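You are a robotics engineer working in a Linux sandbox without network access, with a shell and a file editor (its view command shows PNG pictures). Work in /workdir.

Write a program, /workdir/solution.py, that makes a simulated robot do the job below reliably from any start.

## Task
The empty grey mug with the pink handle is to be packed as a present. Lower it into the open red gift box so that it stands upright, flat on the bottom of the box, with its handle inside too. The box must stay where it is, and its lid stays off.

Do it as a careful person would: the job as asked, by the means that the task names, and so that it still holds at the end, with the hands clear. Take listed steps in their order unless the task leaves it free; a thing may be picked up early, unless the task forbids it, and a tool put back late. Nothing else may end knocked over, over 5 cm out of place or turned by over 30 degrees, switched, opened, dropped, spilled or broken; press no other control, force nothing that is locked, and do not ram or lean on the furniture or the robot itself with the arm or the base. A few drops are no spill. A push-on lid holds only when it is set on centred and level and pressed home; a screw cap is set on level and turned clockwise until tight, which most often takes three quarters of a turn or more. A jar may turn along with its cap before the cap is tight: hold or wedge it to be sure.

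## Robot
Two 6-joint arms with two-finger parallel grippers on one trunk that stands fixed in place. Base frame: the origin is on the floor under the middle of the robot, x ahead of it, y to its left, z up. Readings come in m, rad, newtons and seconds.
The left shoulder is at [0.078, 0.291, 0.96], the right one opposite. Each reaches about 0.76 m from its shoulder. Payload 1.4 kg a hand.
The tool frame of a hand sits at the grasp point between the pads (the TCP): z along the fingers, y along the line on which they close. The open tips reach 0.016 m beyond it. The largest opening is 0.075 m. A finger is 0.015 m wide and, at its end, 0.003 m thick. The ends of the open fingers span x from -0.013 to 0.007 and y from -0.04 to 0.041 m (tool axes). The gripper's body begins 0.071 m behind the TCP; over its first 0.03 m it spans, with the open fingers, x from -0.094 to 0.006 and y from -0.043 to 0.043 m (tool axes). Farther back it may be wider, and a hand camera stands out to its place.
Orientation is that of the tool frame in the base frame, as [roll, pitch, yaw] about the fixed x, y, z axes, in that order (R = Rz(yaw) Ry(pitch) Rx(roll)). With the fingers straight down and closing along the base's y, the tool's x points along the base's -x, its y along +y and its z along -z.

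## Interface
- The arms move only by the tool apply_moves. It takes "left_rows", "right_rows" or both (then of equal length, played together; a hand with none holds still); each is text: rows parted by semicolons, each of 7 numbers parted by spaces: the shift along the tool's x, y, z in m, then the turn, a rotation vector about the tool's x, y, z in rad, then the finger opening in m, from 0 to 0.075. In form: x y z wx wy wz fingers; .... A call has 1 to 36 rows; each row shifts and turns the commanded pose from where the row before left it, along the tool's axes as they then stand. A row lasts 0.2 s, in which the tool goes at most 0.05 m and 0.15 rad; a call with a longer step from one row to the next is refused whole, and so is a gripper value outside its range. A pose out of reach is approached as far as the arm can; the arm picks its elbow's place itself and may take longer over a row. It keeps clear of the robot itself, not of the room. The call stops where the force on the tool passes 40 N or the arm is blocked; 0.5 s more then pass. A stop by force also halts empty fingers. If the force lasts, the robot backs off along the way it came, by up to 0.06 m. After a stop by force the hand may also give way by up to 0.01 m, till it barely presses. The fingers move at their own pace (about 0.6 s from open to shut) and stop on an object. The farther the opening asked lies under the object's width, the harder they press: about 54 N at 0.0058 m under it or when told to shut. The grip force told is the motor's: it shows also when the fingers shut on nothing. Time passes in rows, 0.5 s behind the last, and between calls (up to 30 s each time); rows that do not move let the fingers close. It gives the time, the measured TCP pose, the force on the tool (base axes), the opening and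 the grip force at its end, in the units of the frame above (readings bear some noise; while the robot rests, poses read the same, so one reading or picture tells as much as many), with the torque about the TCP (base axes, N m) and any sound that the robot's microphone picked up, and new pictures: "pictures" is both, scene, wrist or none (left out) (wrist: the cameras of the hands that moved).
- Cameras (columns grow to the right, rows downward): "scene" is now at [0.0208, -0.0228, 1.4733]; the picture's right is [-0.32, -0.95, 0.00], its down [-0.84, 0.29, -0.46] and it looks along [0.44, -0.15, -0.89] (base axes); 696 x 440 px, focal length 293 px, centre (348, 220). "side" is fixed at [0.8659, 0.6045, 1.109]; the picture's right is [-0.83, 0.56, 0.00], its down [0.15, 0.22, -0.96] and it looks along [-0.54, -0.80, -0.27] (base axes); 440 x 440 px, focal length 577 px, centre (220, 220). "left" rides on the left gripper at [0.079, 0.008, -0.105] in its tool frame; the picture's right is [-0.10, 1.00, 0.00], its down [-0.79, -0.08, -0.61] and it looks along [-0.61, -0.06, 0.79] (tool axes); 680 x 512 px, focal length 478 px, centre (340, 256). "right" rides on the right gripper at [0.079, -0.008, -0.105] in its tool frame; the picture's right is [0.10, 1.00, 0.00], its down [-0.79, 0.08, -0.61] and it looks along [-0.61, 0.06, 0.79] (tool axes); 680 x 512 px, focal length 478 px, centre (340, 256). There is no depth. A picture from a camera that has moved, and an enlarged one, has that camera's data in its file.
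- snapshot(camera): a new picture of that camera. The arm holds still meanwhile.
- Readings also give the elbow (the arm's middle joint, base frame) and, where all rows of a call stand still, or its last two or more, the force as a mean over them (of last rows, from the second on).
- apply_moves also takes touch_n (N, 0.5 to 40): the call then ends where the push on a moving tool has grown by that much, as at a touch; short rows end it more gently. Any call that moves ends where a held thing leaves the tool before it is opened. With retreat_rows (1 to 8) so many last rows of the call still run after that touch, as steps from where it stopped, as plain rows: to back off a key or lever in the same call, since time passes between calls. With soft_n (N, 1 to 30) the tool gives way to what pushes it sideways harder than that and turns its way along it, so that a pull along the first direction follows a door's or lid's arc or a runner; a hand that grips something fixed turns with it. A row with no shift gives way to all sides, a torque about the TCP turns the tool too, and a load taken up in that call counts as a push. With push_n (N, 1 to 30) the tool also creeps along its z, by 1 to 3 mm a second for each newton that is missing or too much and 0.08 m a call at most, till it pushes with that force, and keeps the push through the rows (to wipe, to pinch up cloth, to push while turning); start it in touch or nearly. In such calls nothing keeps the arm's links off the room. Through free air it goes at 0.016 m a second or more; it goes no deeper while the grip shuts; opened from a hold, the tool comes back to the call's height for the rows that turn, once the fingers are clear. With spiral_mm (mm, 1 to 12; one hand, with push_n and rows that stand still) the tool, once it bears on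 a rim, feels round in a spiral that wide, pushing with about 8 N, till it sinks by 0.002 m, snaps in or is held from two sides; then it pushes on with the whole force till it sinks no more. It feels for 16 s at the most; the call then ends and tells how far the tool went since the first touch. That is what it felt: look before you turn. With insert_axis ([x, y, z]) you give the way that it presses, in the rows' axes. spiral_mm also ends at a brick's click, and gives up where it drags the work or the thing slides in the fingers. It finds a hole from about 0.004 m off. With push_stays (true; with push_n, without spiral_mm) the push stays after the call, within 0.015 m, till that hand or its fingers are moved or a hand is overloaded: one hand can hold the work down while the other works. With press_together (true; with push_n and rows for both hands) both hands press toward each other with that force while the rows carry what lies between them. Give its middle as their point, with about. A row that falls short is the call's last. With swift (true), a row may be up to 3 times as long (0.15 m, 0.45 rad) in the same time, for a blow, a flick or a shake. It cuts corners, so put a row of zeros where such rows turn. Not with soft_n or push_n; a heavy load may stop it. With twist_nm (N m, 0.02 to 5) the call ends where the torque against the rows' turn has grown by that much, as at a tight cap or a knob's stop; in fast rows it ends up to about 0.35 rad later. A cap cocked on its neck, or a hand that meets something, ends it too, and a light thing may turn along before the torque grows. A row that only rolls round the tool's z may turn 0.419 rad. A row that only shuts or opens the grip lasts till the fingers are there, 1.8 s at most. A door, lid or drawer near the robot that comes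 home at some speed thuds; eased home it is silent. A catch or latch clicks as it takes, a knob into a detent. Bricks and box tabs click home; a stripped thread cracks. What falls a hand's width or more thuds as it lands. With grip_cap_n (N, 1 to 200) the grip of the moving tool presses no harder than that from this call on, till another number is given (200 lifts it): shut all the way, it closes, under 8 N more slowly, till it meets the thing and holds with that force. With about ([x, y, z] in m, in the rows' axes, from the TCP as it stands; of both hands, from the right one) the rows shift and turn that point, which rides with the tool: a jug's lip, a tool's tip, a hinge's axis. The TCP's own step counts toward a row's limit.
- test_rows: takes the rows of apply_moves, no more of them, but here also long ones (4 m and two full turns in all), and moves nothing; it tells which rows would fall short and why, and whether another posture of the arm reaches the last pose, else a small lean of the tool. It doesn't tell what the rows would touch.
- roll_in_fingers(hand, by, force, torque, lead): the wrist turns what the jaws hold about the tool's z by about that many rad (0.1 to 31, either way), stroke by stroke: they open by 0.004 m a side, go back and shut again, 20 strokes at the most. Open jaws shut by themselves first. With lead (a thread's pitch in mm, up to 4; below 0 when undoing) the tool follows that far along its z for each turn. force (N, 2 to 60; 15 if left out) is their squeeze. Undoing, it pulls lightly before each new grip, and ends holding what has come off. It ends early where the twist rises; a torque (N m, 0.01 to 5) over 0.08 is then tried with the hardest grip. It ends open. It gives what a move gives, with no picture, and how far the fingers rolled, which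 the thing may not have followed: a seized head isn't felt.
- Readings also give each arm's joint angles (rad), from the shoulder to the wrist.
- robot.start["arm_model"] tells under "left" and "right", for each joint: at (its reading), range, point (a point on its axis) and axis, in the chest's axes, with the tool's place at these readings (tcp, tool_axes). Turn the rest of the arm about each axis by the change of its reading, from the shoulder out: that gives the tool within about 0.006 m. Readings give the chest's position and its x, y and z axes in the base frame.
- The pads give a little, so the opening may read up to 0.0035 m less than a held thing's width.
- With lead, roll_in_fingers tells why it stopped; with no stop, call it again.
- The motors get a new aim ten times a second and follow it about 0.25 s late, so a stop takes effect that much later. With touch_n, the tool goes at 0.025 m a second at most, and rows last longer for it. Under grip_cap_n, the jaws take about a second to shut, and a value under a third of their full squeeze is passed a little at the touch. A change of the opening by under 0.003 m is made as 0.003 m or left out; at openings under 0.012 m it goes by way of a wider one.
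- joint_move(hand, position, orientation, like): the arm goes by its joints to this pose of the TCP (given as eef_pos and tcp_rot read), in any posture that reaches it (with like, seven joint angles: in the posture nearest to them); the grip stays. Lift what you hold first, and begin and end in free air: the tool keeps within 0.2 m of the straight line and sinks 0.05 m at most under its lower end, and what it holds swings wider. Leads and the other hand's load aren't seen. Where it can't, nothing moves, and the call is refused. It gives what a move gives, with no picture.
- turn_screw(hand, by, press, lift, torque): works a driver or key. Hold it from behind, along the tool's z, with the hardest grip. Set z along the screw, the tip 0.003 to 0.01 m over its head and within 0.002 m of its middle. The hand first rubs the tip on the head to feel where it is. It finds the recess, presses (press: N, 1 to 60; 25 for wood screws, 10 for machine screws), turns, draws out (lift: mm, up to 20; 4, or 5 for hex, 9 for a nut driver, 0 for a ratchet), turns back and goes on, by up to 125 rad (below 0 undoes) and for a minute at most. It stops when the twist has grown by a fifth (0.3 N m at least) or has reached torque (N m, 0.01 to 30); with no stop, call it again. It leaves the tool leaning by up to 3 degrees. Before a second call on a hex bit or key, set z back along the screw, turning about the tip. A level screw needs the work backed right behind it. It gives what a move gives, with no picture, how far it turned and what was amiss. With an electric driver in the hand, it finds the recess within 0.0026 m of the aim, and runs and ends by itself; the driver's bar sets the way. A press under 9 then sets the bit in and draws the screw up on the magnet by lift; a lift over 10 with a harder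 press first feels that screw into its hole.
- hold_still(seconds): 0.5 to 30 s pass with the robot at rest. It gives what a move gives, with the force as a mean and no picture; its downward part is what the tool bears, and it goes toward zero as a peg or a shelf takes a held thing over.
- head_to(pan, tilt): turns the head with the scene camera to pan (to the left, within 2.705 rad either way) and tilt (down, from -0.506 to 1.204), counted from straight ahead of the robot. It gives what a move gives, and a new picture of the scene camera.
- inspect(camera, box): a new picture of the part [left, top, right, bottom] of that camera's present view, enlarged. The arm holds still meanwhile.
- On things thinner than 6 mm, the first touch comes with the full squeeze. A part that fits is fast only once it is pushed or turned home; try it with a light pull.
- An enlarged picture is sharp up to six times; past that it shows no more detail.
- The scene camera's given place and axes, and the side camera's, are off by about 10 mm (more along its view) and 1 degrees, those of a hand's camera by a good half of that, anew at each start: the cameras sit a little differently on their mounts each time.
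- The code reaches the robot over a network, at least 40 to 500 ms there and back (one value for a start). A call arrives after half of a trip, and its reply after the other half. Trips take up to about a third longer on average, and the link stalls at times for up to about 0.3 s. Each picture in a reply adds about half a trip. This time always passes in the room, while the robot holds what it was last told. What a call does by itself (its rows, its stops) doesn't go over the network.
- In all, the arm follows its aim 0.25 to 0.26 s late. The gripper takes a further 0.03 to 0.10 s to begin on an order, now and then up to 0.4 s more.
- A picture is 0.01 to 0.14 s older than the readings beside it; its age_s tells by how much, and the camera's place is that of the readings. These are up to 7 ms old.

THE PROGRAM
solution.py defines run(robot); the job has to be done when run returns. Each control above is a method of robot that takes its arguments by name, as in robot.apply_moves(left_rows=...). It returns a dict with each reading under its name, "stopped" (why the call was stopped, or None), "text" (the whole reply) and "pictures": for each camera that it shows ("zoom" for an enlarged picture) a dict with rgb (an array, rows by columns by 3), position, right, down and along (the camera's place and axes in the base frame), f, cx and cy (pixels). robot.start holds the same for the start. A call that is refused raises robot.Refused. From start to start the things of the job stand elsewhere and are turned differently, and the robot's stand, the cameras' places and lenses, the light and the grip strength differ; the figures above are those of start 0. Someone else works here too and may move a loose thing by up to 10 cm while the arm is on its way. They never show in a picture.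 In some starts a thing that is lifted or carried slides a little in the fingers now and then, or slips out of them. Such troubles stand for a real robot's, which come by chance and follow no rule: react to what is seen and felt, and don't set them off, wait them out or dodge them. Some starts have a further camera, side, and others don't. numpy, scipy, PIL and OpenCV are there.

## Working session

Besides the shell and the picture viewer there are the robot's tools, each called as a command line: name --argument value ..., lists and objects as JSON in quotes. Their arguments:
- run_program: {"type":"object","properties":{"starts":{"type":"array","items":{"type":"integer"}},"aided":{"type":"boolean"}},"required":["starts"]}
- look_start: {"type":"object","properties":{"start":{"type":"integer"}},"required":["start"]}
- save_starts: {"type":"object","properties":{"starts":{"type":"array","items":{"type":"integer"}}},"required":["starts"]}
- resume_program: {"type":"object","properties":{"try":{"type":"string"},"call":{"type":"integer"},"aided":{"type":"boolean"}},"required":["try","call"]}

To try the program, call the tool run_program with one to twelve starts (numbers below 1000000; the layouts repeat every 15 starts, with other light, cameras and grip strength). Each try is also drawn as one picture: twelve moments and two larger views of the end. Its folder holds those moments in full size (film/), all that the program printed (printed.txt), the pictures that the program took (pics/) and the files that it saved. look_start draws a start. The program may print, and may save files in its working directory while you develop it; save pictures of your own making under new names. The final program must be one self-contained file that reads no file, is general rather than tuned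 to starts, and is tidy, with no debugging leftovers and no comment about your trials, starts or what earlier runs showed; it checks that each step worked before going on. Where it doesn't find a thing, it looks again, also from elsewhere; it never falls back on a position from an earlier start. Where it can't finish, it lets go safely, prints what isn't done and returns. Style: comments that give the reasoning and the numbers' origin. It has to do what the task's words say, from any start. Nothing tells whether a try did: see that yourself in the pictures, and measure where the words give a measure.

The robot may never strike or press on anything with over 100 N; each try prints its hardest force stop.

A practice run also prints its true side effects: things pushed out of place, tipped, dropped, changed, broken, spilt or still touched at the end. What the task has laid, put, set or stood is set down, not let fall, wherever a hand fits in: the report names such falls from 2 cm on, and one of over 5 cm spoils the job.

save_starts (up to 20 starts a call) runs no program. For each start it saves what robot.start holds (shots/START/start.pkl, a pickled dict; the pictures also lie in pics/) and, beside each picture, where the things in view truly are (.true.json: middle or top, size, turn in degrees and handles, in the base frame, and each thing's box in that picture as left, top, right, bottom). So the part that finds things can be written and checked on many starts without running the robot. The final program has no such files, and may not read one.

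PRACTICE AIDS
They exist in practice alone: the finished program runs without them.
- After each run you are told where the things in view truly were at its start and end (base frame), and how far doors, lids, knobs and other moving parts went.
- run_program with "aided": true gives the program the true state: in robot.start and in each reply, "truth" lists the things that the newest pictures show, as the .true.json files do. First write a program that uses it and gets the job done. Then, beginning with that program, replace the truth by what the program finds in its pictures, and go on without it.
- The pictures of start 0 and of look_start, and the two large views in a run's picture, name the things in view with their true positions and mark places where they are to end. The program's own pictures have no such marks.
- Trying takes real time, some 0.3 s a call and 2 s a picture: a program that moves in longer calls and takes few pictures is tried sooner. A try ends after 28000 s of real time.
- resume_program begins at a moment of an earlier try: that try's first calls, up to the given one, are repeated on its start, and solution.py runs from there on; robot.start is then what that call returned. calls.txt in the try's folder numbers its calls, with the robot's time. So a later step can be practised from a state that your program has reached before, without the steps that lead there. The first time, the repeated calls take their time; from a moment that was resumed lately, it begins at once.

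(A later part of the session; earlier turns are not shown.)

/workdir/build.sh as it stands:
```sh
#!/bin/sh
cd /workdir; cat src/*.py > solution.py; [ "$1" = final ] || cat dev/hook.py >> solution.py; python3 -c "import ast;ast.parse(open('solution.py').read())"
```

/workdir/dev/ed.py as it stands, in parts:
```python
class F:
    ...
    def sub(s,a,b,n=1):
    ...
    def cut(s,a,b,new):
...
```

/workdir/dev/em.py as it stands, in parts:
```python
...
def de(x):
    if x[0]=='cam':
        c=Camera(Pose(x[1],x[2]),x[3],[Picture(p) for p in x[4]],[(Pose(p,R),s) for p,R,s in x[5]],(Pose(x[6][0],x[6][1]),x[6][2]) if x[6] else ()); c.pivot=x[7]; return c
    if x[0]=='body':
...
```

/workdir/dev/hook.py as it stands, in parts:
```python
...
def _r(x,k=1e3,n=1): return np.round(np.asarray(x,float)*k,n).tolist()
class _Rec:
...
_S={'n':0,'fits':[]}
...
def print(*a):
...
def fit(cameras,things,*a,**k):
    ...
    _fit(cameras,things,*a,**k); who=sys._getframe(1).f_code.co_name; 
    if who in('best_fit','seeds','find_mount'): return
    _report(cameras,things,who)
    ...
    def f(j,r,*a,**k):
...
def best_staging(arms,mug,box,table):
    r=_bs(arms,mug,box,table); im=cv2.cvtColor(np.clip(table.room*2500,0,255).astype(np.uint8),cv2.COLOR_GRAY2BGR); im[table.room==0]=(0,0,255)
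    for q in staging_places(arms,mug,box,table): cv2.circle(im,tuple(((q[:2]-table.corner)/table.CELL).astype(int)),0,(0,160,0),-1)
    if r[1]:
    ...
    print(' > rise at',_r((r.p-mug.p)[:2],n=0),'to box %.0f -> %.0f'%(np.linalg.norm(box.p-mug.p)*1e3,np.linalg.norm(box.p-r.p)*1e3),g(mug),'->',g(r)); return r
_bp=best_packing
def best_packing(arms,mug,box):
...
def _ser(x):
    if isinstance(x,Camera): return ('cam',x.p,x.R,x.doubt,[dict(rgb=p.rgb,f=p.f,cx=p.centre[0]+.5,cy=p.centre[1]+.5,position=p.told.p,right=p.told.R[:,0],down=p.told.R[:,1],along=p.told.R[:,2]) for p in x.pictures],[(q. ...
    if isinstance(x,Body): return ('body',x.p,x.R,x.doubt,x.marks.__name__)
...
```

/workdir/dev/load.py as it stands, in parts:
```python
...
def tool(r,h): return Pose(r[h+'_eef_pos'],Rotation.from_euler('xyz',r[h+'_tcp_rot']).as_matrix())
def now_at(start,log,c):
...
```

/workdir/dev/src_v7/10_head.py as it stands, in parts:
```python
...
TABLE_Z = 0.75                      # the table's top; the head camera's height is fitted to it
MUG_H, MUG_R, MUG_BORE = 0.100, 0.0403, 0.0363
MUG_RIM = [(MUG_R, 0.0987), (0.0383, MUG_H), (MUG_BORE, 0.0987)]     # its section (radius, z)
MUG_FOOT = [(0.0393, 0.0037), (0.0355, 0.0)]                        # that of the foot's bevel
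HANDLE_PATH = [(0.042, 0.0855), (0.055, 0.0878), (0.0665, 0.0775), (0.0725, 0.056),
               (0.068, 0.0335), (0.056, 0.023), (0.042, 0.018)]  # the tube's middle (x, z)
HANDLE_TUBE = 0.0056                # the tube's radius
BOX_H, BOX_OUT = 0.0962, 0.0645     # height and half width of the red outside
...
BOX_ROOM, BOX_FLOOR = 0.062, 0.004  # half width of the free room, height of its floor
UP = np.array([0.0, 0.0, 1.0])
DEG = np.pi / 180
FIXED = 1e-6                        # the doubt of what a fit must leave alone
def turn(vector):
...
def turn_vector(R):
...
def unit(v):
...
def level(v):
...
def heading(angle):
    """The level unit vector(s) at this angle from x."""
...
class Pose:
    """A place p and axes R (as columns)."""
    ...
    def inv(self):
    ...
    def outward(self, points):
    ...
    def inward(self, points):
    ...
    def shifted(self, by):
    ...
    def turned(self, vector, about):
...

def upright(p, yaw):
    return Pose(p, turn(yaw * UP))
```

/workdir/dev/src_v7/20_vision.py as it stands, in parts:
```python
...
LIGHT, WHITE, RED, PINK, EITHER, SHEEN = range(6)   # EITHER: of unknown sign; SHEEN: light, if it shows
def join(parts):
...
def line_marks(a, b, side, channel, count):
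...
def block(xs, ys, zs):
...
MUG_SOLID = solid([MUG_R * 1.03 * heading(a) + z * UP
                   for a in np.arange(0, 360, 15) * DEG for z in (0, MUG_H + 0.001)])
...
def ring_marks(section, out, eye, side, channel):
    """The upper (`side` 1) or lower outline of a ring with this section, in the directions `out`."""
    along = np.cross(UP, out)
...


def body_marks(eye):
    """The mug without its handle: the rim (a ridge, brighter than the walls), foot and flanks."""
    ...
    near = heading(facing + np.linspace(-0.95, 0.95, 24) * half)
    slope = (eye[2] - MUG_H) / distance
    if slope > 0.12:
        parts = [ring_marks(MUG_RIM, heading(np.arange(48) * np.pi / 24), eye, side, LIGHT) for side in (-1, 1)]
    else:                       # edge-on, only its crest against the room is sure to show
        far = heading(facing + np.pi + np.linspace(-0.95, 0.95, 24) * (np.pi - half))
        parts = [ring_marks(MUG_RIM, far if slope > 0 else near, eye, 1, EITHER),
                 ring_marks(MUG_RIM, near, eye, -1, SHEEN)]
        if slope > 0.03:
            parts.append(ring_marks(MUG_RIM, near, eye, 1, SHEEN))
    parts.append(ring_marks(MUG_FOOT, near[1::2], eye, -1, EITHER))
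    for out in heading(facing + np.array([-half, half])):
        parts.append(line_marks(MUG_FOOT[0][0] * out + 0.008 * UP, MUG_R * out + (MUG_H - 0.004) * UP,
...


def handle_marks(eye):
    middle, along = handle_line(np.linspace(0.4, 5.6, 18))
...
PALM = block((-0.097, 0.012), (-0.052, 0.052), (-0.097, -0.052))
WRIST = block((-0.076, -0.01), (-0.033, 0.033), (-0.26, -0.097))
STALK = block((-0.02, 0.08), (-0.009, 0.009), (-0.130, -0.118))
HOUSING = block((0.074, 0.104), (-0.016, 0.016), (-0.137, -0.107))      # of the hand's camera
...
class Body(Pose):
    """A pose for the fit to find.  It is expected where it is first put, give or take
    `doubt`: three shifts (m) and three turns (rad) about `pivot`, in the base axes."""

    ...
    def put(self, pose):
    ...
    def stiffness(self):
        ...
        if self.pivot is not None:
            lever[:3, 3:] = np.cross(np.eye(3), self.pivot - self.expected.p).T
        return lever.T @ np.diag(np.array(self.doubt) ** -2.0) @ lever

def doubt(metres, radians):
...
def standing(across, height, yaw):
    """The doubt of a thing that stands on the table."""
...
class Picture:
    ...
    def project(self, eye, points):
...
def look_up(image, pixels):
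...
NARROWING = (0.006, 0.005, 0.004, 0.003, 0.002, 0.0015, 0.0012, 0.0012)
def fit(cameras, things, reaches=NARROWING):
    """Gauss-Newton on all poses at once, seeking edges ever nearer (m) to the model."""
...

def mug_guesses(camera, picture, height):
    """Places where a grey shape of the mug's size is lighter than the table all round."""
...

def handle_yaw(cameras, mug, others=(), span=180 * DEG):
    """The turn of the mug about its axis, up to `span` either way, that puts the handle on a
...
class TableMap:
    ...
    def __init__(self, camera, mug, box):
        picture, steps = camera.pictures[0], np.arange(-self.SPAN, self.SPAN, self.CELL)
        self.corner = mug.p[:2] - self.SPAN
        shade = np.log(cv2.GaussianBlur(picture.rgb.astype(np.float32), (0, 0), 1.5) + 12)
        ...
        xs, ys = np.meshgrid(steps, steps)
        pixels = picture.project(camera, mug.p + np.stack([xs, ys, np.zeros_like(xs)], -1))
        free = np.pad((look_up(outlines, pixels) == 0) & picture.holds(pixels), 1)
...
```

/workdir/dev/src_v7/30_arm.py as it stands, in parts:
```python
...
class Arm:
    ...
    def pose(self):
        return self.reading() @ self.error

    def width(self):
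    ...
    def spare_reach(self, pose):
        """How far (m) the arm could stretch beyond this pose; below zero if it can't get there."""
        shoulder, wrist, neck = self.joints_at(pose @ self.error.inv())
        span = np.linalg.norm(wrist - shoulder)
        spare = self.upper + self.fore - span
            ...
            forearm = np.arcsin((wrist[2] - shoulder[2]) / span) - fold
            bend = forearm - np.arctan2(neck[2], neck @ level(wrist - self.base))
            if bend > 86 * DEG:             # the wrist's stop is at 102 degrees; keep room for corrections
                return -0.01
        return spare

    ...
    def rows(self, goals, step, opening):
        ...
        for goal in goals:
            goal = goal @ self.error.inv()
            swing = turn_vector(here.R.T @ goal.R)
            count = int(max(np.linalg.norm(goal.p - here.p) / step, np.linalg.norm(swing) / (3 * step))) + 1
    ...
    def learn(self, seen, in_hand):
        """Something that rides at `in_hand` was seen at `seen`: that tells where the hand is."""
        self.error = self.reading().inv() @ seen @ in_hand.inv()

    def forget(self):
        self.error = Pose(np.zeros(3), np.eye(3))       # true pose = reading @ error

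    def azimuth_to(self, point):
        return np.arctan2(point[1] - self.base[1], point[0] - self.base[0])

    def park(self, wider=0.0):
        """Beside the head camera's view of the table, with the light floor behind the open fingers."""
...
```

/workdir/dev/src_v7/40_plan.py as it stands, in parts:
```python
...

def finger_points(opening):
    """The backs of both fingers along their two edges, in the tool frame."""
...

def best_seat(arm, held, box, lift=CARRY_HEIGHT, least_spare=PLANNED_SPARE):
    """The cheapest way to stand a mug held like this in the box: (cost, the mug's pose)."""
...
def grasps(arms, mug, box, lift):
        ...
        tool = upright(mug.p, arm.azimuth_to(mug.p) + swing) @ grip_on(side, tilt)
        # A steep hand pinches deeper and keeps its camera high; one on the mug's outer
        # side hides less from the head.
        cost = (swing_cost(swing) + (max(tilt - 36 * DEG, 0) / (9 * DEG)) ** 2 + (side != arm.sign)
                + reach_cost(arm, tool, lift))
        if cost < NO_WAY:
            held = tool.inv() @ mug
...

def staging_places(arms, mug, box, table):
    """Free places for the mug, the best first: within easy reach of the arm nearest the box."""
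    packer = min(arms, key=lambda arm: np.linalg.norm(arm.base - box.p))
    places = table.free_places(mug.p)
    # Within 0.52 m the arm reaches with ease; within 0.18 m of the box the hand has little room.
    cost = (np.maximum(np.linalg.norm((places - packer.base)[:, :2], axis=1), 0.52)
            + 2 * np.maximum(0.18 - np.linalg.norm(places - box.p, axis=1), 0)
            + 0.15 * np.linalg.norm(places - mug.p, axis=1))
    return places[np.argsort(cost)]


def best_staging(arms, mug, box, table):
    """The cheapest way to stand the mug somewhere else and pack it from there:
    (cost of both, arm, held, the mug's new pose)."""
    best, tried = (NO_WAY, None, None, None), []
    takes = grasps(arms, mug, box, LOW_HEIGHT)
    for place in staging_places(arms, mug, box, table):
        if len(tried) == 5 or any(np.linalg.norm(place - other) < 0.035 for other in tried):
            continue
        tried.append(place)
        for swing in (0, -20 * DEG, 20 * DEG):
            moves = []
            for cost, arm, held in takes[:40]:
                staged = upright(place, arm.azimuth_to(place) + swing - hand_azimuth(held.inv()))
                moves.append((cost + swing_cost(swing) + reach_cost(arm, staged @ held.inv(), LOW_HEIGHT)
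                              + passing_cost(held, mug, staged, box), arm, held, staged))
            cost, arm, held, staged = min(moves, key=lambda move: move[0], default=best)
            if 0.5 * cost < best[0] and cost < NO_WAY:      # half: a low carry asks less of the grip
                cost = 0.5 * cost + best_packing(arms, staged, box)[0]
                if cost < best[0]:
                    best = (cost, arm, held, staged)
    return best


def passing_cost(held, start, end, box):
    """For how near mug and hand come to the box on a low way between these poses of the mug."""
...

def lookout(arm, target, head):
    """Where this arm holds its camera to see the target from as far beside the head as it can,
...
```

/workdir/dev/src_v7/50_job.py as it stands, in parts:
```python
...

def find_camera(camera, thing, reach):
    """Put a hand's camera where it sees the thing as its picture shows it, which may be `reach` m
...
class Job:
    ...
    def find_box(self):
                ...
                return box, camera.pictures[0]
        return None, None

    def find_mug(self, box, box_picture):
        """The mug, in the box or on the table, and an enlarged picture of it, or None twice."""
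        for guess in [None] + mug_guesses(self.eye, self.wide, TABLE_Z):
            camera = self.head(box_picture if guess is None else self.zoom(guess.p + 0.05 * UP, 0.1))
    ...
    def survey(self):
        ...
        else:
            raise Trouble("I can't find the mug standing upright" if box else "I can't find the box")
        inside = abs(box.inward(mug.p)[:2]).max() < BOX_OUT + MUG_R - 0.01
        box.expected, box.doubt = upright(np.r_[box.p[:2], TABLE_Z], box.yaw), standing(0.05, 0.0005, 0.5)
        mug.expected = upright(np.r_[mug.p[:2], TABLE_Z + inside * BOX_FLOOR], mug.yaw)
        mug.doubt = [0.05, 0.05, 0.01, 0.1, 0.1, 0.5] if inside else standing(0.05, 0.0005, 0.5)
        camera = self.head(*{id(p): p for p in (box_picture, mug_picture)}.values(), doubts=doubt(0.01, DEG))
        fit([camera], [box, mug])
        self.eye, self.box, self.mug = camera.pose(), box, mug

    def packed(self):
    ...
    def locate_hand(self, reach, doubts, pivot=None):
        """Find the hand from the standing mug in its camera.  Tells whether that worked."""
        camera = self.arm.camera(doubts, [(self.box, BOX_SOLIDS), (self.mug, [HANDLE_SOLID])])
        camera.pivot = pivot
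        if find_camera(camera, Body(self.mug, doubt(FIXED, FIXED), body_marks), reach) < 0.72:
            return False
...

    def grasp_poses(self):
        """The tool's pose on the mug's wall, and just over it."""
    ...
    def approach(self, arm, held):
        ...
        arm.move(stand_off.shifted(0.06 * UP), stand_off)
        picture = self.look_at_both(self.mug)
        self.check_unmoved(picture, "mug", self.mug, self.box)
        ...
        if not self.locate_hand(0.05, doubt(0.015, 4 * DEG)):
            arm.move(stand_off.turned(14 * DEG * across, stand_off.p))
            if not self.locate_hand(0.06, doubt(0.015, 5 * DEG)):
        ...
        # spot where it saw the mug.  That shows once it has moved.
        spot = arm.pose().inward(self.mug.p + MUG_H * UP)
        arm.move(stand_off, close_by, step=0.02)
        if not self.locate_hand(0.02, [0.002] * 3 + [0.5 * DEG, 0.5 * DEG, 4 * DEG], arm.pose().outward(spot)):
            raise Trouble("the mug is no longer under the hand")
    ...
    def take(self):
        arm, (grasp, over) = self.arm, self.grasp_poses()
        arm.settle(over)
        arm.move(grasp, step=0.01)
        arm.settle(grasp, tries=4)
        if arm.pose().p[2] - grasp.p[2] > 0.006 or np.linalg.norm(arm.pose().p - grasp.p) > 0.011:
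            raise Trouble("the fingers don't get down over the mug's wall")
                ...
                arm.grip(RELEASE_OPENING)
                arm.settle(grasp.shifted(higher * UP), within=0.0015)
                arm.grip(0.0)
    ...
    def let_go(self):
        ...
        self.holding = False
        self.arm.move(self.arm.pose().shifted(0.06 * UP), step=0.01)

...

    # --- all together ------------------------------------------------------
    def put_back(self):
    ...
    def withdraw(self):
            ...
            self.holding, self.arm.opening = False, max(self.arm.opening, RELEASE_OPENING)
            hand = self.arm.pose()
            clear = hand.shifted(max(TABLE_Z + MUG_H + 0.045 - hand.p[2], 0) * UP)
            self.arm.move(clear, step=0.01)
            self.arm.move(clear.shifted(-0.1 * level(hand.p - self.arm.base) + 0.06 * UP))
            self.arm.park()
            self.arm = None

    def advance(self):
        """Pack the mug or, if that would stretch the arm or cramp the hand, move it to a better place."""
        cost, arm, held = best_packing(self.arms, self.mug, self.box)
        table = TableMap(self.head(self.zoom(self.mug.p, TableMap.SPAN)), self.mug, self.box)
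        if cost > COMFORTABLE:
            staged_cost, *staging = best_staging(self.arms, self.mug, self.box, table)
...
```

```bash
cd /workdir && cat > /tmp/e.py <<'E'
import sys; sys.path.insert(0,'dev')
from ed import F
with F('src/10_head.py') as f:
    f.sub('''def upright(p, yaw):
    return Pose(p, turn(yaw * UP))
''','''def upright(p, yaw):
    return Pose(p, turn(yaw * UP))


MUG_MIDDLE = upright(MUG_H / 2 * UP, 0)


def lying(place, direction, side=1):
    """A mug on its side, with its middle over this place and its opening in this direction.
    It has rolled until the handle, on the given side, meets the table."""
    roll = np.arccos((MUG_R - HANDLE_TUBE) / max(HANDLE_PATH)[0])
    R = turn(direction * UP) @ turn((0, 90 * DEG, 0)) @ turn(side * roll * UP)
    return Pose(place + MUG_R * UP, R) @ MUG_MIDDLE.inv()


def place_of(mug):
    """The spot on the table under the mug's middle."""
    return np.r_[(mug @ MUG_MIDDLE).p[:2], TABLE_Z]
''')
with F('src/20_vision.py') as f:
    f.sub('''    """The upper (`side` 1) or lower outline of a ring with this section, in the directions `out`."""''',
          '''    """A ring with this section, in the directions `out`: its inner (`side` 1) or outer outline
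    if the eye is above it, else the other way round."""''')
    f.sub('''    slope = (eye[2] - MUG_H) / distance
''','''    far = heading(facing + np.pi + np.linspace(-0.95, 0.95, 24) * (np.pi - half))
    slope = (eye[2] - MUG_H) / distance
''')
    f.sub('''        far = heading(facing + np.pi + np.linspace(-0.95, 0.95, 24) * (np.pi - half))
        parts = [ring_marks(MUG_RIM, far if slope > 0 else near, eye, 1, EITHER),
''','''        parts = [ring_marks(MUG_RIM, far if slope > 0 else near, eye, -1 if slope > 0 else 1, EITHER),
''')
    f.sub('''    parts.append(ring_marks(MUG_FOOT, near[1::2], eye, -1, EITHER))
''','''    parts.append(ring_marks(MUG_FOOT, (near if eye[2] > 0 else far)[1::2], eye, -1 if eye[2] > 0 else 1, EITHER))
''')
    f.sub('''def handle_marks(eye):''','''def lying_marks(eye):
    """On its side, the mug's rim may be darker than its walls.  Seen side-on, only the foot's
    bevel tells the two ends apart."""
    points, along, side, channel = body_marks(eye)
    keep = channel != SHEEN
    parts = [(points[keep], along[keep], side[keep], np.full(keep.sum(), EITHER))]
    facing, half = np.arctan2(eye[1], eye[0]), np.arccos(min(MUG_R / np.hypot(eye[0], eye[1]), 1))
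    for out in heading(facing + np.array([-half, half])):
        parts.append(line_marks(*[radius * out + z * UP for radius, z in MUG_FOOT], -out, EITHER, 4))
        parts.append(line_marks(MUG_R * out + (MUG_H - 0.004) * UP, MUG_R * out + MUG_RIM[0][1] * UP, -out, EITHER, 4))
    return join(parts)


def handle_marks(eye):''')
    f.sub('''    `doubt`: three shifts (m) and three turns (rad) about `pivot`, in the base axes."""''',
          '''    `doubt`: three shifts (m) and three turns (rad), in the base axes or about those of `pivot`."""''')
    f.sub('''            lever[:3, 3:] = np.cross(np.eye(3), self.pivot - self.expected.p).T
''','''            lever[:3, 3:] = np.cross(np.eye(3), self.pivot.p - self.expected.p).T
            lever[3:, 3:] = self.pivot.R.T
''')
    f.cut('def mug_guesses(','def handle_yaw(','''def standing_outline(places, eye):
    """Points well inside, just inside and outside the outline of a mug that stands at each place."""
    facing = np.arctan2(eye[1] - places[:, 1], eye[0] - places[:, 0])
    # The outline as (angle from the eye's side, height): far rim, foot, flanks.
    angles, heights = np.array([(a, MUG_H) for a in range(90, 271, 20)] + [(a, 0.012) for a in range(-60, 61, 30)]
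                               + [(a, z) for a in (-90, 90) for z in (0.02, 0.04, 0.06, 0.08)]).T
    out, base = heading(facing[:, None] + angles * DEG), places[:, None] + heights[:, None] * UP
    return [base + radius * out for radius in (0.5 * MUG_R, MUG_R - 0.005, MUG_R + 0.012)]


def lying_outline(places, eye):
    """The same for a mug that lies any way round: it fills one ball and stays within another."""
    middles = places[:, None] + MUG_R * UP
    across = unit(np.cross(middles - eye, UP))
    angles = np.arange(0, 360, 15)[:, None] * DEG
    out = np.cos(angles) * across + np.sin(angles) * unit(np.cross(middles - eye, across))
    return [middles + radius * out for radius in (0.4 * MUG_R, MUG_R - 0.007, np.hypot(MUG_R, MUG_H / 2) + 0.008)]


def mug_guesses(camera, picture, height, outline):
    """Places where a grey shape with this outline is lighter than the table all round."""
    r, g, b = cv2.split(cv2.GaussianBlur(picture.rgb.astype(np.float32), (0, 0), 0.7) + 8)
    grey = (np.maximum(np.maximum(r, g), b) < 1.45 * np.minimum(np.minimum(r, g), b)).astype(np.float32)
    shade = np.log(b)

    def score_of(places):
        filled, inner, outer = (picture.project(camera, points) for points in outline(places, camera.p))
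        contrast = np.clip((look_up(shade, inner) - look_up(shade, outer)) / 0.4, -0.5, 1)
        score = (contrast * look_up(grey, inner)).mean(1) * look_up(grey, filled).mean(1)
        return score - 0.2, np.zeros(len(places))

    return [pose for pose, _ in sweep_table(camera, picture, height, 0.005, score_of, 5, 0.04)]


''')
    f.sub('''        self.corner = mug.p[:2] - self.SPAN''','''        self.corner = place_of(mug)[:2] - self.SPAN''')
    f.sub("picture.project(camera, mug.p + np.stack","picture.project(camera, place_of(mug) + np.stack")
with F('src/30_arm.py') as f:
    f.sub('''        return self.reading() @ self.error
''','''        return (self.reading() @ self.twist).shifted(self.offset)

    def as_read(self, pose):
        return pose.shifted(-self.offset) @ self.twist.inv()
''')
    f.sub('''        shoulder, wrist, neck = self.joints_at(pose @ self.error.inv())
''','''        reading = self.as_read(pose)
        shoulder, wrist, neck = self.joints_at(reading)
''')
    f.sub('''            bend = forearm - np.arctan2(neck[2], neck @ level(wrist - self.base))
            if bend > 86 * DEG:             # the wrist's stop is at 102 degrees; keep room for corrections
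                return -0.01
''','''            out = level(wrist - self.base)
            bend = forearm - np.arctan2(neck[2], neck @ out)
            swivel, roll = neck @ reading.R[:, 2], np.cross(np.cross(UP, out), neck) @ reading.R[:, 0]
            # The wrist's stops are at -74 and 102 degrees of bend, 88 of swivel and 118 of roll.
            if not -60 * DEG < bend < 86 * DEG or swivel < np.cos(72 * DEG) or roll < np.cos(104 * DEG):
                return -0.01
''')
    f.sub("            goal = goal @ self.error.inv()\n","            goal = self.as_read(goal)\n")
    f.sub('''        """Something that rides at `in_hand` was seen at `seen`: that tells where the hand is."""
        self.error = self.reading().inv() @ seen @ in_hand.inv()

    def forget(self):
        self.error = Pose(np.zeros(3), np.eye(3))       # true pose = reading @ error
''','''        """Something that rides at `in_hand` was seen at `seen`: that tells where the hand is.
        Its error is kept as a turn at the wrist, which rides along, and a shift, which doesn't."""
        reading, true = self.reading(), seen @ in_hand.inv()
        self.twist = upright(np.zeros(3), 0).turned(turn_vector(reading.R.T @ true.R), self.cross)
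        self.offset = true.p - (reading @ self.twist).p

    def forget(self):
        self.twist, self.offset = upright(np.zeros(3), 0), np.zeros(3)
''')
    f.sub('''    def park(self, wider=0.0):''','''    def poised(self, point):
        """Over this point and clear of all things, with the wrist far from its stops."""
        return Pose(np.r_[point[:2], TABLE_Z + 0.22], tool_axes(self.azimuth_to(point), 45 * DEG))

    def park(self, wider=0.0):''')
with F('src/40_plan.py') as f:
    f.sub('''def finger_points(opening):''','''def approach_poses(held, mount):
    """The way to this grip, in the mug's frame: where the hand stands off, where its camera
    looks from close by, just over the wall, and on it."""
    grasp = held.inv()
    over = grasp.shifted((MUG_H + 0.022 - grasp.outward(FINGER_TIP)[2]) * UP)
    back = -heading(hand_azimuth(over))
    # The camera has to see the rim as an oval, so from 35 mm above it and not looking up.
    dip = max(np.arccos(-over.R[2, 2]) - 56 * DEG, 4 * DEG)
    close_by = over.turned(dip * over.R[:, 1], over.p).shifted(0.02 * back - 0.025 * level(over.p))
    close_by = close_by.shifted(max(MUG_H + 0.035 - (close_by @ mount).p[2], 0) * UP)
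    return close_by.shifted(0.09 * back + 0.022 * UP), close_by, over, grasp


def finger_points(opening):''')
    f.cut('def staging_places(','def passing_cost(','''def staging_places(arms, mug, box, table):
    """The five best free places for the mug: within easy reach of the arm nearest the box."""
    packer = min(arms, key=lambda arm: np.linalg.norm(arm.base - box.p))
    places, found = table.free_places(place_of(mug)), []
    # Within 0.52 m the arm reaches with ease; within 0.18 m of the box the hand has little room.
    cost = (np.maximum(np.linalg.norm((places - packer.base)[:, :2], axis=1), 0.52)
            + 2 * np.maximum(0.18 - np.linalg.norm(places - box.p, axis=1), 0)
            + 0.15 * np.linalg.norm(places - place_of(mug), axis=1))
    for place in places[np.argsort(cost)]:
        if all(np.linalg.norm(place - other) >= 0.035 for other in found):
            found.append(place)
    return found[:5]


def best_staging(arms, mug, box, table):
    """The cheapest way to stand the mug somewhere else and pack it from there:
    (cost of both, arm, held, the mug's new pose)."""
    best, takes = (NO_WAY, None, None, None), grasps(arms, mug, box, LOW_HEIGHT)
    for place, swing in itertools.product(staging_places(arms, mug, box, table), (0, -20 * DEG, 20 * DEG)):
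        moves = []
        for cost, arm, held in takes[:40]:
            staged = upright(place, arm.azimuth_to(place) + swing - hand_azimuth(held.inv()))
            moves.append((cost + swing_cost(swing) + reach_cost(arm, staged @ held.inv(), LOW_HEIGHT)
                          + passing_cost(held, mug, staged, box), arm, held, staged))
        cost, arm, held, staged = min(moves, key=lambda move: move[0], default=best)
        if 0.5 * cost < best[0] and cost < NO_WAY:      # half: a low carry asks less of the grip
            cost = 0.5 * cost + best_packing(arms, staged, box)[0]
            if cost < best[0]:
                best = (cost, arm, held, staged)
    return best


''')
    f.sub('''def lookout(arm, target, head):''','''def spread(corners):
    """Points all through the block with these corners, under 25 mm apart."""
    return block(*[np.linspace(a, b, int((b - a) / 0.025) + 2) for a, b in zip(corners.min(0), corners.max(0))])


WHOLE_HAND = np.vstack([finger_points(APPROACH_OPENING), *map(spread, (PALM, WRIST, STALK, HOUSING))])
WHOLE_MUG = np.vstack([MUG_POINTS, MUG_R * heading(np.arange(0, 360, 15) * DEG) + MUG_H * UP])


def crowding_cost(arm, tool, load, box, table):
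    """For a hand that works low and on its side, with these points of its load: for how near
    it comes to its limits, the box, the table, and the other things, which are up to 55 mm high."""
    cost = shortfall(arm.spare_reach(tool), PLANNED_SPARE, 0.045)
    if cost >= NO_WAY:
        return cost
    wrist = arm.joints_at(tool)[1] + block(*[(-0.035, 0, 0.035)] * 3)
    points = np.vstack([tool.outward(WHOLE_HAND), wrist, *load])
    heights = points[:, 2] - TABLE_Z
    return (cost + shortfall(gap_to_box(points, box), 0.004, 0.03) + shortfall(heights.min(), 0.008, 0.025)
            + shortfall(np.maximum(table.room_at(points), heights - 0.055).min(), -0.001, 0.015))


def righting_way(mug, stood):
    """The poses through which a lying mug is turned about its middle, with 25 mm of air under
    its corners, and brought over the place where it is to stand."""
    start, end = mug.shifted(0.05 * UP) @ MUG_MIDDLE, stood.shifted(0.04 * UP) @ MUG_MIDDLE
    return [between(start, end, share) @ MUG_MIDDLE.inv() for share in np.linspace(0, 1, 5)]


def best_righting(arms, mug, box, table):
    """The cheapest way to stand a lying mug up: (cost, arm, held, the mug's new pose).  It is the
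    usual pinch, at the top of the wall or so far round from it that the hand comes from above."""
    takes, top = [], np.arctan2(mug.R[2, 1], mug.R[2, 0])
    for arm, side, tilt, roll in itertools.product(arms, (-1, 1), TILTS[::2], np.arange(0, 76, 15) * DEG):
        held = (upright(np.zeros(3), top - side * (90 * DEG + roll)) @ grip_on(side, tilt)).inv()
        cost = tilt_cost(tilt) + max(crowding_cost(arm, mug @ pose, [], box, table)
                                     for pose in approach_poses(held, arm.mount))
        takes.append((cost, arm, held))
    best, places = (NO_WAY, None, None, None), staging_places(arms, mug, box, table) + [place_of(mug)]
    for cost, arm, held in sorted(takes, key=lambda way: way[0]):
        if cost >= best[0]:
            break
        for (rank, place), swing in itertools.product(enumerate(places), (0, -25 * DEG, 25 * DEG)):
            stood = upright(place, arm.azimuth_to(place) + swing - hand_azimuth(held.inv()))
            total = cost + rank + swing_cost(swing) + max(
                crowding_cost(arm, pose @ held.inv(), [pose.outward(WHOLE_MUG)], box, table)
                for pose in righting_way(mug, stood))
            if total < best[0]:
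                best = (total, arm, held, stood)
    return best


def lookout(arm, target, head):''')
    f.sub('''def best_seat(''','''def tilt_cost(tilt):
    """A steep hand pinches deeper and keeps its camera high."""
    return (max(tilt - 36 * DEG, 0) / (9 * DEG)) ** 2


def best_seat(''')
    f.sub('''        # A steep hand pinches deeper and keeps its camera high; one on the mug's outer
        # side hides less from the head.
        cost = (swing_cost(swing) + (max(tilt - 36 * DEG, 0) / (9 * DEG)) ** 2 + (side != arm.sign)
                + reach_cost(arm, tool, lift))
''','''        # A hand on the mug's outer side hides less from the head.
        cost = swing_cost(swing) + tilt_cost(tilt) + (side != arm.sign) + reach_cost(arm, tool, lift)
''')
with F('src/50_job.py') as f:
    f.sub("mug_guesses(self.eye, self.wide, TABLE_Z):","mug_guesses(self.eye, self.wide, TABLE_Z, standing_outline):")
    f.sub('''        return None, None

    def survey(self):''','''        return self.find_fallen_mug(box)

    def find_fallen_mug(self, box):
        """The same for a mug that has slipped and lies on the table."""
        for guess in mug_guesses(self.eye, self.wide, TABLE_Z, lying_outline):
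            camera, fits = self.head(self.zoom(guess.p + MUG_R * UP, 0.11)), []
            mug = Body(guess, [0.03, 0.03, 0.015, 0.02, 0.02, 0.3], lying_marks, [MUG_SOLID], MUG_MIDDLE.p)
            for directions in np.arange(0, 360, 7.5).reshape(8, 6) * DEG:
                lock_on(camera, mug, mug, 0.03, [lying(guess.p, direction) for direction in directions], [box])
                mug.expected = mug.pose()
                fit([camera], [mug, still(box)], (0.006,) + NARROWING)
                fits.append((*agreement(camera, mug, [box]), mug.pose()))
            share, count, pose = max(fits, key=lambda found: found[0] * (found[1] > 50))
            if share > 0.75 and count > 50:
                ways = [lying((pose @ MUG_MIDDLE).p - MUG_R * UP, np.arctan2(pose.R[1, 2], pose.R[0, 2]), side)
                        for side in (-1, 1)]
                # The handle is on the side that faces the head only if it shows there.
                far, near = sorted(ways, key=lambda way: way.R[:, 0] @ (self.eye.p - way.p))
                mug.put(near if handle_yaw([camera], near, [box], 9 * DEG)[1] > 2 else far)
                return mug, camera.pictures[0]
        return None, None

    def survey(self):''')
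    f.sub('''raise Trouble("I can't find the mug standing upright" if box''','''raise Trouble("I can't find the mug standing, or lying on the table" if box''')
    f.sub('''        inside = abs(box.inward(mug.p)[:2]).max() < BOX_OUT + MUG_R - 0.01
        box.expected, box.doubt = upright(np.r_[box.p[:2], TABLE_Z], box.yaw), standing(0.05, 0.0005, 0.5)
        mug.expected = upright(np.r_[mug.p[:2], TABLE_Z + inside * BOX_FLOOR], mug.yaw)
        mug.doubt = [0.05, 0.05, 0.01, 0.1, 0.1, 0.5] if inside else standing(0.05, 0.0005, 0.5)
''','''        box.expected, box.doubt = upright(np.r_[box.p[:2], TABLE_Z], box.yaw), standing(0.05, 0.0005, 0.5)
        mug.expected, mug.doubt = upright(np.r_[mug.p[:2], TABLE_Z], mug.yaw), standing(0.05, 0.0005, 0.5)
        if fallen(mug):
            mug.expected = Pose(np.r_[mug.p[:2], TABLE_Z + MUG_R], mug.R)
        elif abs(box.inward(mug.p)[:2]).max() < BOX_OUT + MUG_R - 0.01:     # in the box, it may not be flat
            mug.expected, mug.doubt = mug.expected.shifted(BOX_FLOOR * UP), [0.05, 0.05, 0.01, 0.1, 0.1, 0.5]
''')
    f.sub('''def find_camera(camera, thing, reach):''','''def fallen(mug):
    return mug.lean > 60 * DEG


def find_camera(camera, thing, reach):''')
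    f.sub('''        if find_camera(camera, Body(self.mug, doubt(FIXED, FIXED), body_marks), reach) < 0.72:''',
          '''        mug = Body(self.mug, doubt(FIXED, FIXED), lying_marks if fallen(self.mug) else body_marks)
        if find_camera(camera, mug, reach) < 0.72:''')
    f.sub('''"""Find the hand from the standing mug in its camera.''','''"""Find the hand from the mug in its camera.''')
    f.cut('    def grasp_poses(self):','        picture = self.look_at_both(self.mug)','''    def way_to_grip(self):
        return [self.mug @ pose for pose in approach_poses(self.held, self.arm.mount)]

    def approach(self, arm, held):
        """Come near the mug's wall for this grip, and find out where the hand really is."""
        self.arm, self.held, arm.opening = arm, held, APPROACH_OPENING
        stand_off, close_by, over, _ = self.way_to_grip()
        if fallen(self.mug):            # the wrist has far to roll: do that high up
            arm.move(arm.poised(stand_off.p), stand_off.shifted(0.11 * UP))
        arm.move(stand_off.shifted(0.06 * UP), stand_off)
''')
    f.sub("stand_off.turned(14 * DEG * across, stand_off.p)","stand_off.turned(14 * DEG * over.R[:, 1], stand_off.p)")
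    f.sub('''        spot = arm.pose().inward(self.mug.p + MUG_H * UP)
''','''        spot = arm.pose().inv() @ self.mug @ upright(MUG_H * UP, 0)
''')
    f.sub("4 * DEG], arm.pose().outward(spot)):","4 * DEG], arm.pose() @ spot):")
    f.sub('''        arm, (grasp, over) = self.arm, self.grasp_poses()
''','''        arm, axis, (over, grasp) = self.arm, self.mug.R[:, 2], self.way_to_grip()[2:]
''')
    f.sub("if arm.pose().p[2] - grasp.p[2] > 0.006 or","if (arm.pose().p - grasp.p) @ axis > 0.006 or")
    f.sub("grasp.shifted(higher * UP)","grasp.shifted(higher * axis)")
    f.sub("        self.arm.move(self.arm.pose().shifted(0.06 * UP), step=0.01)","        self.arm.move(self.arm.pose().shifted(0.06 * self.mug.R[:, 2]), step=0.01)")
    f.sub('''    # --- all together ---''','''    def stand_up(self, arm, held, stood):
        """Take the mug that lies on its side, turn it upright in the air, and stand it on the table."""
        self.approach(arm, held)
        self.take()
        self.lift()
        way = righting_way(self.mug, stood)
        self.carry(way[0])
        arm.move(*[pose @ self.held.inv() for pose in way[1:]], step=0.018)
        self.mug = stood
        self.check_grip()
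        self.set_down(stood, np.inf)

    # --- all together ---''')
    f.sub('''            hand = self.arm.pose()
            clear = ''','''            hand = self.arm.pose()
            if fallen(self.mug):        # out of its opening first, and the wrist unrolled last
                hand = hand.shifted(np.clip(MUG_H + 0.03 - self.mug.inward(hand.p)[2], 0, 0.06) * self.mug.R[:, 2])
                self.arm.move(hand, hand.shifted(0.11 * UP), self.arm.poised(hand.p), step=0.02)
                hand = self.arm.pose()
            clear = ''')
    f.sub('''        cost, arm, held = best_packing(self.arms, self.mug, self.box)
        table = TableMap(self.head(self.zoom(self.mug.p, TableMap.SPAN)), self.mug, self.box)
''','''        table = TableMap(self.head(self.zoom(place_of(self.mug), TableMap.SPAN)), self.mug, self.box)
        if fallen(self.mug):
            cost, *righting = best_righting(self.arms, self.mug, self.box, table)
            if cost >= NO_WAY:
                raise Trouble("the mug lies where neither arm can stand it up")
            return self.stand_up(*righting)
        cost, arm, held = best_packing(self.arms, self.mug, self.box)
''')
with F('dev/hook.py') as f:
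    f.sub("_bp=best_packing",'''_br=best_righting
def best_righting(arms,mug,box,table):
    t=_tm.process_time(); r=_br(arms,mug,box,table); _pk.dump((mug.p,mug.R,box.p,box.R,table.room,table.corner),open('lying%03d.pkl'%_S['n'],'wb'))
    print('lying at',_r(place_of(mug),n=0),'opening %.0f'%(np.arctan2(mug.R[1,2],mug.R[0,2])/DEG),'handle %.0f'%(mug.yaw/DEG),'cost %.1f'%r[0],*([r[1].side,'tilt %.0f'%(np.arccos(-r[2].R[2,2])/DEG),'y_up %.0f'%(np.arccos(abs((mug@r[2].inv()).R[2,1]))/DEG),'to',_r(r[3].p,n=0)] if r[1] else []),'%.0fs'%(_tm.process_time()-t))
    return r
_bp=best_packing''')
    f.sub("    if who in('best_fit','seeds','find_mount'): return","    if who in('best_fit','seeds','find_mount'): return")
    f.sub("x.own[1]) if x.own else None,x.pivot)","x.own[1]) if x.own else None,x.pivot and (x.pivot.p,x.pivot.R))")
    f.sub("for q in staging_places(arms,mug,box,table):","for q in table.free_places(mug.p):")
with F('dev/em.py') as f: f.sub("c.pivot=x[7];","c.pivot=Pose(*x[7]) if isinstance(x[7],tuple) else None if x[7] is None else Pose(x[7],np.eye(3));")
E
python3 /tmp/e.py && ./build.sh && python3 dev/p1.py | head -8; awk '{printf "%s:%s ",$1,substr($4,1,5)}' runs/030_start87/calls.txt | cut -c150-330;  awk '$4=="head_to"{printf "%s ",$1}' runs/020_start211/calls.txt; echo;  awk '$4=="head_to"{printf "%s ",$1}' runs/026_start210/calls.txt; echo; awk '$4=="head_to"{printf "%s ",$1}' runs/014_start59/calls.txt
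```

```text
0 cost  11.1 ( 0.4)  left side -1 tilt 60 swing -32  -0 handle -135 play 13.1 spare 66 41 gap 19  0.4s
1 cost  22.3 (10.6)  left side  1 tilt 64 swing -16  16 handle  -83 play 8.4 spare 34 36 gap 16  0.2s
2 cost   4.2 ( 0.5) right side  1 tilt 48 swing   8   4 handle   34 play 12.7 spare 40 82 gap 27  0.5s
3 cost   1.4 ( 0.8) right side -1 tilt 40 swing  12 -12 handle -156 play 13.1 spare 55 41 gap 31  0.3s
4 cost  19.1 ( 1.9) right side -1 tilt 64 swing -12  16 handle -116 play 13.3 spare 21 65 gap 16  0.3s
5 cost  15.2 ( 2.3) right side  1 tilt 64 swing  -0  16 handle   15 play 12.5 spare 37 99 gap 16  0.5s
6 cost  29.8 (15.2)  left side  1 tilt 68 swing -28  20 handle  -29 play 9.3 spare 73 25 gap 13  0.4s
7 cost   8.5 ( 2.0) right side  1 tilt 56 swing   0  24 handle  124 play 12.5 spare 38 156 gap 22  0.9s
ply 19:apply 20:apply 21:apply 22:apply 23:apply 24:apply 25:apply 26:apply 27:head_ 28:inspe 29:inspe 30:inspe 31:inspe 32:inspe 33:inspe 34:apply 35:apply 36:head_ 37:inspe 38:ins
4 40 91 112 121 128 137 146 153 162 171 178 
5 29 48 83 102 111 118 127 136 143 152 161 168 
5 46 58 78 87 94 103 112 119 128 137 144 153 162 169 178 187 194 203 212 219 228 237 244 253 262 269 278 287 294 303 312 319 
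```

resume_program --try "030_start87" --call 26 --aided true

```text
start 87: the program ran to its end; ended at 65 s after 29 calls; force stops 0; side effects: mug tipped; picture: runs/031_start87/film.png
truly, at the start (base frame, m): mug middle [0.611, 0.026, 0.8], turned 42.0 degrees; gift box middle [0.617, -0.163, 0.798], turned 1.0 degrees; box lid middle [0.64, 0.33, 0.776], turned -90.0 degrees
truly, at the end (base frame, m): mug middle [0.561, 0.098, 0.788], turned 31.0 degrees
truly, parts that move: ink pad lid turns from 0 (shut) to 180 (open) degrees: 180 at the start, 180 to 180 on the way, 180 at the end; stapler arm turns from 0 (shut) to 9 (open) degrees: -0 at the start, -0 to -0 on the way, -0 at the end
lying at [544.0, 73.0, 750.0] opening 120 handle 30 cost 1000.0 0s
Starting over: the mug lies where neither arm can stand it up.
lying at [544.0, 73.0, 750.0] opening 120 handle 30 cost 1000.0 0s
Starting over: the mug lies where neither arm can stand it up.
lying at [544.0, 73.0, 750.0] opening 120 handle 30 cost 1000.0 0s
Not done: the mug is not packed (the mug lies where neither arm can stand it up).
calls 29 cpu 7
```

```bash
cd /workdir && d=$(ls -d runs/031*) && grep -v "watch\|steer\|find_mug\|find_box" $d/detail.txt | cut -c1-210 | head -50
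```

```text
fit mount 1.00 [-0.5, 1.8, 4.2]
fit mount 1.00 [6.2, -1.0, -8.0]
fit008 c10 find_fallen_mug | 0.32/92 p[485.0, 26.5, 781.8] y114 l91.6 d[-2.4, -3.5, 3.4] | 1.00/7
fit009 c10 find_fallen_mug | 0.32/92 p[513.8, 19.5, 778.8] y168 l90.4 d[-0.4, -1.1, 4.2] | 1.00/7
fit010 c10 find_fallen_mug | 0.91/164 p[562.1, 29.2, 793.7] y-150 l88.6 d[-5.7, -1.2, 8.7] | 1.00/7
fit011 c10 find_fallen_mug | 0.34/164 p[572.5, 33.4, 782.9] y-137 l90.4 d[-1.3, -1.3, 1.4] | 1.00/7
fit012 c10 find_fallen_mug | 0.21/164 p[594.4, 59.0, 773.6] y-91 l90.1 d[6.0, 0.1, -6.4] | 1.00/7
fit013 c10 find_fallen_mug | 0.23/164 p[552.4, 117.7, 764.6] y-15 l90.4 d[9.7, 0.6, -10.8] | 1.00/7
fit014 c10 find_fallen_mug | 0.73/92 p[512.7, 116.1, 793.7] y32 l91.9 d[-4.2, -1.6, 8.1] | 1.00/7
fit015 c10 find_fallen_mug | 0.29/92 p[503.5, 111.6, 785.0] y42 l91.6 d[2.1, 3.3, 3.0] | 1.00/7
fit016 c10 survey | 1.00/131 p[620.2, -176.0, 749.6] y1 l0.0 d[7.3, 0.8, -0.4] | 0.83/180 p[569.5, 29.7, 790.7] y30 l90.0 d[7.4, 0.5, 0.4] | cam[-1.0, -0.0, -10.0] [0.0, -0.7, -0.0]
 > survey packed False ('mug', [0.561, 0.098, 0.788], 31.0, 89, 0.739)
lying at [544.0, 73.0, 750.0] opening 120 handle 30 cost 1000.0 0s
Starting over: the mug lies where neither arm can stand it up.
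fit024 c19 find_fallen_mug | 0.30/92 p[484.9, 26.7, 781.8] y113 l91.7 d[-2.6, -3.2, 3.5] | 1.00/7
fit025 c19 find_fallen_mug | 0.32/92 p[513.4, 19.5, 779.2] y167 l90.4 d[0.1, -0.2, 5.2] | 1.00/7
fit026 c19 find_fallen_mug | 0.91/164 p[562.1, 29.2, 793.7] y-150 l88.6 d[-5.7, -1.2, 8.7] | 1.00/7
fit027 c19 find_fallen_mug | 0.34/164 p[572.8, 33.4, 782.6] y-137 l90.4 d[-1.0, -1.2, 1.1] | 1.00/7
fit028 c19 find_fallen_mug | 0.18/164 p[595.1, 59.0, 772.9] y-91 l89.8 d[5.8, 0.3, -7.8] | 1.00/7
fit029 c19 find_fallen_mug | 0.23/164 p[552.5, 117.8, 764.4] y-15 l90.4 d[9.8, 0.7, -11.1] | 1.00/7
fit030 c19 find_fallen_mug | 0.75/92 p[512.8, 116.1, 793.5] y32 l91.9 d[-4.1, -1.6, 7.9] | 1.00/7
fit031 c19 find_fallen_mug | 0.30/92 p[504.4, 111.5, 783.3] y42 l91.5 d[3.0, 3.1, 1.3] | 1.00/7
fit032 c19 survey | 1.00/131 p[620.3, -175.9, 749.6] y1 l0.0 d[7.4, 0.8, -0.4] | 0.81/180 p[569.7, 29.7, 790.7] y30 l90.0 d[7.5, 0.5, 0.4] | cam[-1.0, -0.0, -10.0] [0.0, -0.7, -0.0]
 > survey packed False ('mug', [0.561, 0.098, 0.788], 31.0, 89, 0.739)
lying at [544.0, 73.0, 750.0] opening 120 handle 30 cost 1000.0 0s
Starting over: the mug lies where neither arm can stand it up.
fit040 c28 find_fallen_mug | 0.28/92 p[484.4, 26.7, 782.7] y114 l91.6 d[-3.0, -3.3, 4.4] | 1.00/7
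fit041 c28 find_fallen_mug | 0.33/92 p[513.8, 19.6, 778.8] y168 l90.4 d[0.5, -0.2, 4.8] | 1.00/7
fit042 c28 find_fallen_mug | 0.90/164 p[562.1, 29.2, 793.8] y-150 l88.6 d[-5.7, -1.1, 8.7] | 1.00/7
fit043 c28 find_fallen_mug | 0.34/164 p[572.9, 33.5, 782.5] y-137 l90.3 d[-0.9, -1.2, 1.0] | 1.00/7
fit044 c28 find_fallen_mug | 0.20/164 p[594.9, 59.2, 773.1] y-91 l90.0 d[5.7, 0.4, -7.5] | 1.00/7
fit045 c28 find_fallen_mug | 0.23/164 p[551.7, 117.8, 765.4] y-15 l90.5 d[9.0, 0.7, -10.1] | 1.00/7
fit046 c28 find_fallen_mug | 0.71/92 p[512.8, 116.1, 793.4] y32 l91.9 d[-4.1, -1.7, 7.8] | 1.00/7
fit047 c28 find_fallen_mug | 0.29/92 p[504.3, 111.5, 783.4] y42 l91.5 d[2.9, 3.2, 1.4] | 1.00/7
fit048 c28 survey | 1.00/131 p[620.2, -175.9, 749.6] y1 l0.0 d[7.4, 0.9, -0.4] | 0.82/180 p[569.6, 29.7, 790.7] y30 l90.0 d[7.5, 0.5, 0.4] | cam[-1.0, -0.0, -10.0] [0.0, -0.7, -0.0]
 > survey packed False ('mug', [0.561, 0.098, 0.788], 31.0, 89, 0.739)
lying at [544.0, 73.0, 750.0] opening 120 handle 30 cost 1000.0 0s
Not done: the mug is not packed (the mug lies where neither arm can stand it up).
calls 29 cpu 7
```

```bash
cd /workdir && cat > dev/ly.py <<'E'
__name__='x'
exec(open('dev/p1.py').read())
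def load_case(f):
    mp,mR,bp,bR,room,corner=pickle.load(open(f,'rb')); t=TableMap.__new__(TableMap); t.room,t.corner=room,corner
    return Pose(mp,mR),Pose(bp,bR),t
def joints(arm,pose):
    reading=arm.as_read(pose); shoulder,wrist,neck=arm.joints_at(reading); span=np.linalg.norm(wrist-shoulder); out=level(wrist-arm.base)
    fold=np.arccos(np.clip((span**2+arm.fore**2-arm.upper**2)/(2*span*arm.fore),-1,1)); bend=np.arcsin((wrist[2]-shoulder[2])/span)-fold-np.arctan2(neck[2],neck@out)
    return np.array([(arm.upper+arm.fore-span)*1e3,bend/DEG,np.arccos(neck@reading.R[:,2])/DEG,np.arccos(np.clip(np.cross(np.cross(UP,out),neck)@reading.R[:,0],-1,1))/DEG])
def gaps(arm,tool,box,table,load=()):
    wrist=arm.joints_at(tool)[1]+block(*[(-0.035,0,0.035)]*3); p=np.vstack([tool.outward(WHOLE_HAND),wrist,*load]); h=p[:,2]-TABLE_Z
    return np.array([gap_to_box(p,box),h.min(),np.maximum(table.room_at(p),h-.055).min()])*1e3
E
cat > /tmp/t.py <<'E'
exec(open('dev/ly.py').read())
mug,box,table=load_case(sorted(glob.glob('runs/031*/lying*'))[0]); top=np.arctan2(mug.R[2,1],mug.R[2,0])
for arm,side,tilt,roll in itertools.product(arms[:1],(-1,1),(36,52),(0,30,60)):
    held=(upright(np.zeros(3),top-side*(90+roll)*DEG)@grip_on(side,tilt*DEG)).inv()
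    print(arm.side,side,tilt,roll,*[np.r_[joints(arm,mug@p),gaps(arm,mug@p,box,table)].round().astype(int) for p in approach_poses(held,arm.mount)[::3]])
start,log=pickle.load(open('runs/030_start86/log.pkl','rb'))
for c in (12,20,30,45):
    n=now_at(start,log,c)
    for a in arms: print(joints(a,tool(n,a.side)).round(),np.round(np.array(n[a.side+'_joint angles'])[4:]/DEG))
E
python3 /tmp/t.py
```

```text
left -1 36 0 [ 315 -122    9   90  214    0    0] [234 -87   9  90 169  25   0]
left -1 36 30 [359 -82  17 111 218  33   0] [232 -58  15 110 184   2   0]
left -1 36 60 [313 -33  32 127 235  68  15] [203 -30  27 127 209 -10   0]
left -1 52 0 [ 319 -124   20   90  216    0    0] [246 -90  15  90 147  25   0]
left -1 52 30 [372 -68   8 114 220  47   3] [248 -50   6 112 152  17   0]
left -1 52 60 [301 -10  15 127 211  92  37] [204 -13  11 127 181  15   0]
left 1 36 0 [-51 164  78  90 319   0   0] [  8 154  88  90 200  25   0]
left 1 36 30 [ 38  91  73 127 303  33   0] [135  29  73 167 185   2   0]
left 1 36 60 [142  40  62 138 278  68  13] [183   4  54 160 175 -10   0]
left 1 52 0 [-98 165  62  90 316   0   0] [-35 166  71  90 203  25   0]
left 1 52 30 [-23 133  59 111 301  47   3] [ 47  90  64 130 189  17   0]
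left 1 52 60 [ 86  71  50 125 276  92  37] [130  42  47 143 180  15   0]
[149.  20.  11.  13.] [  6.  79. -13.]
[147.  94.   0.  35.] [80. 91. 35.]
[56. 38. 10. 10.] [ 24.  80. -10.]
[147.  94.   0.  35.] [80. 91. 35.]
[17. 49.  0.  1.] [35. 90. -1.]
[52. 83. 32. 66.] [ 69.  58. -66.]
[37. 35.  0.  1.] [21. 90. -1.]
[53. 83. 32. 66.] [ 69.  58. -66.]
```

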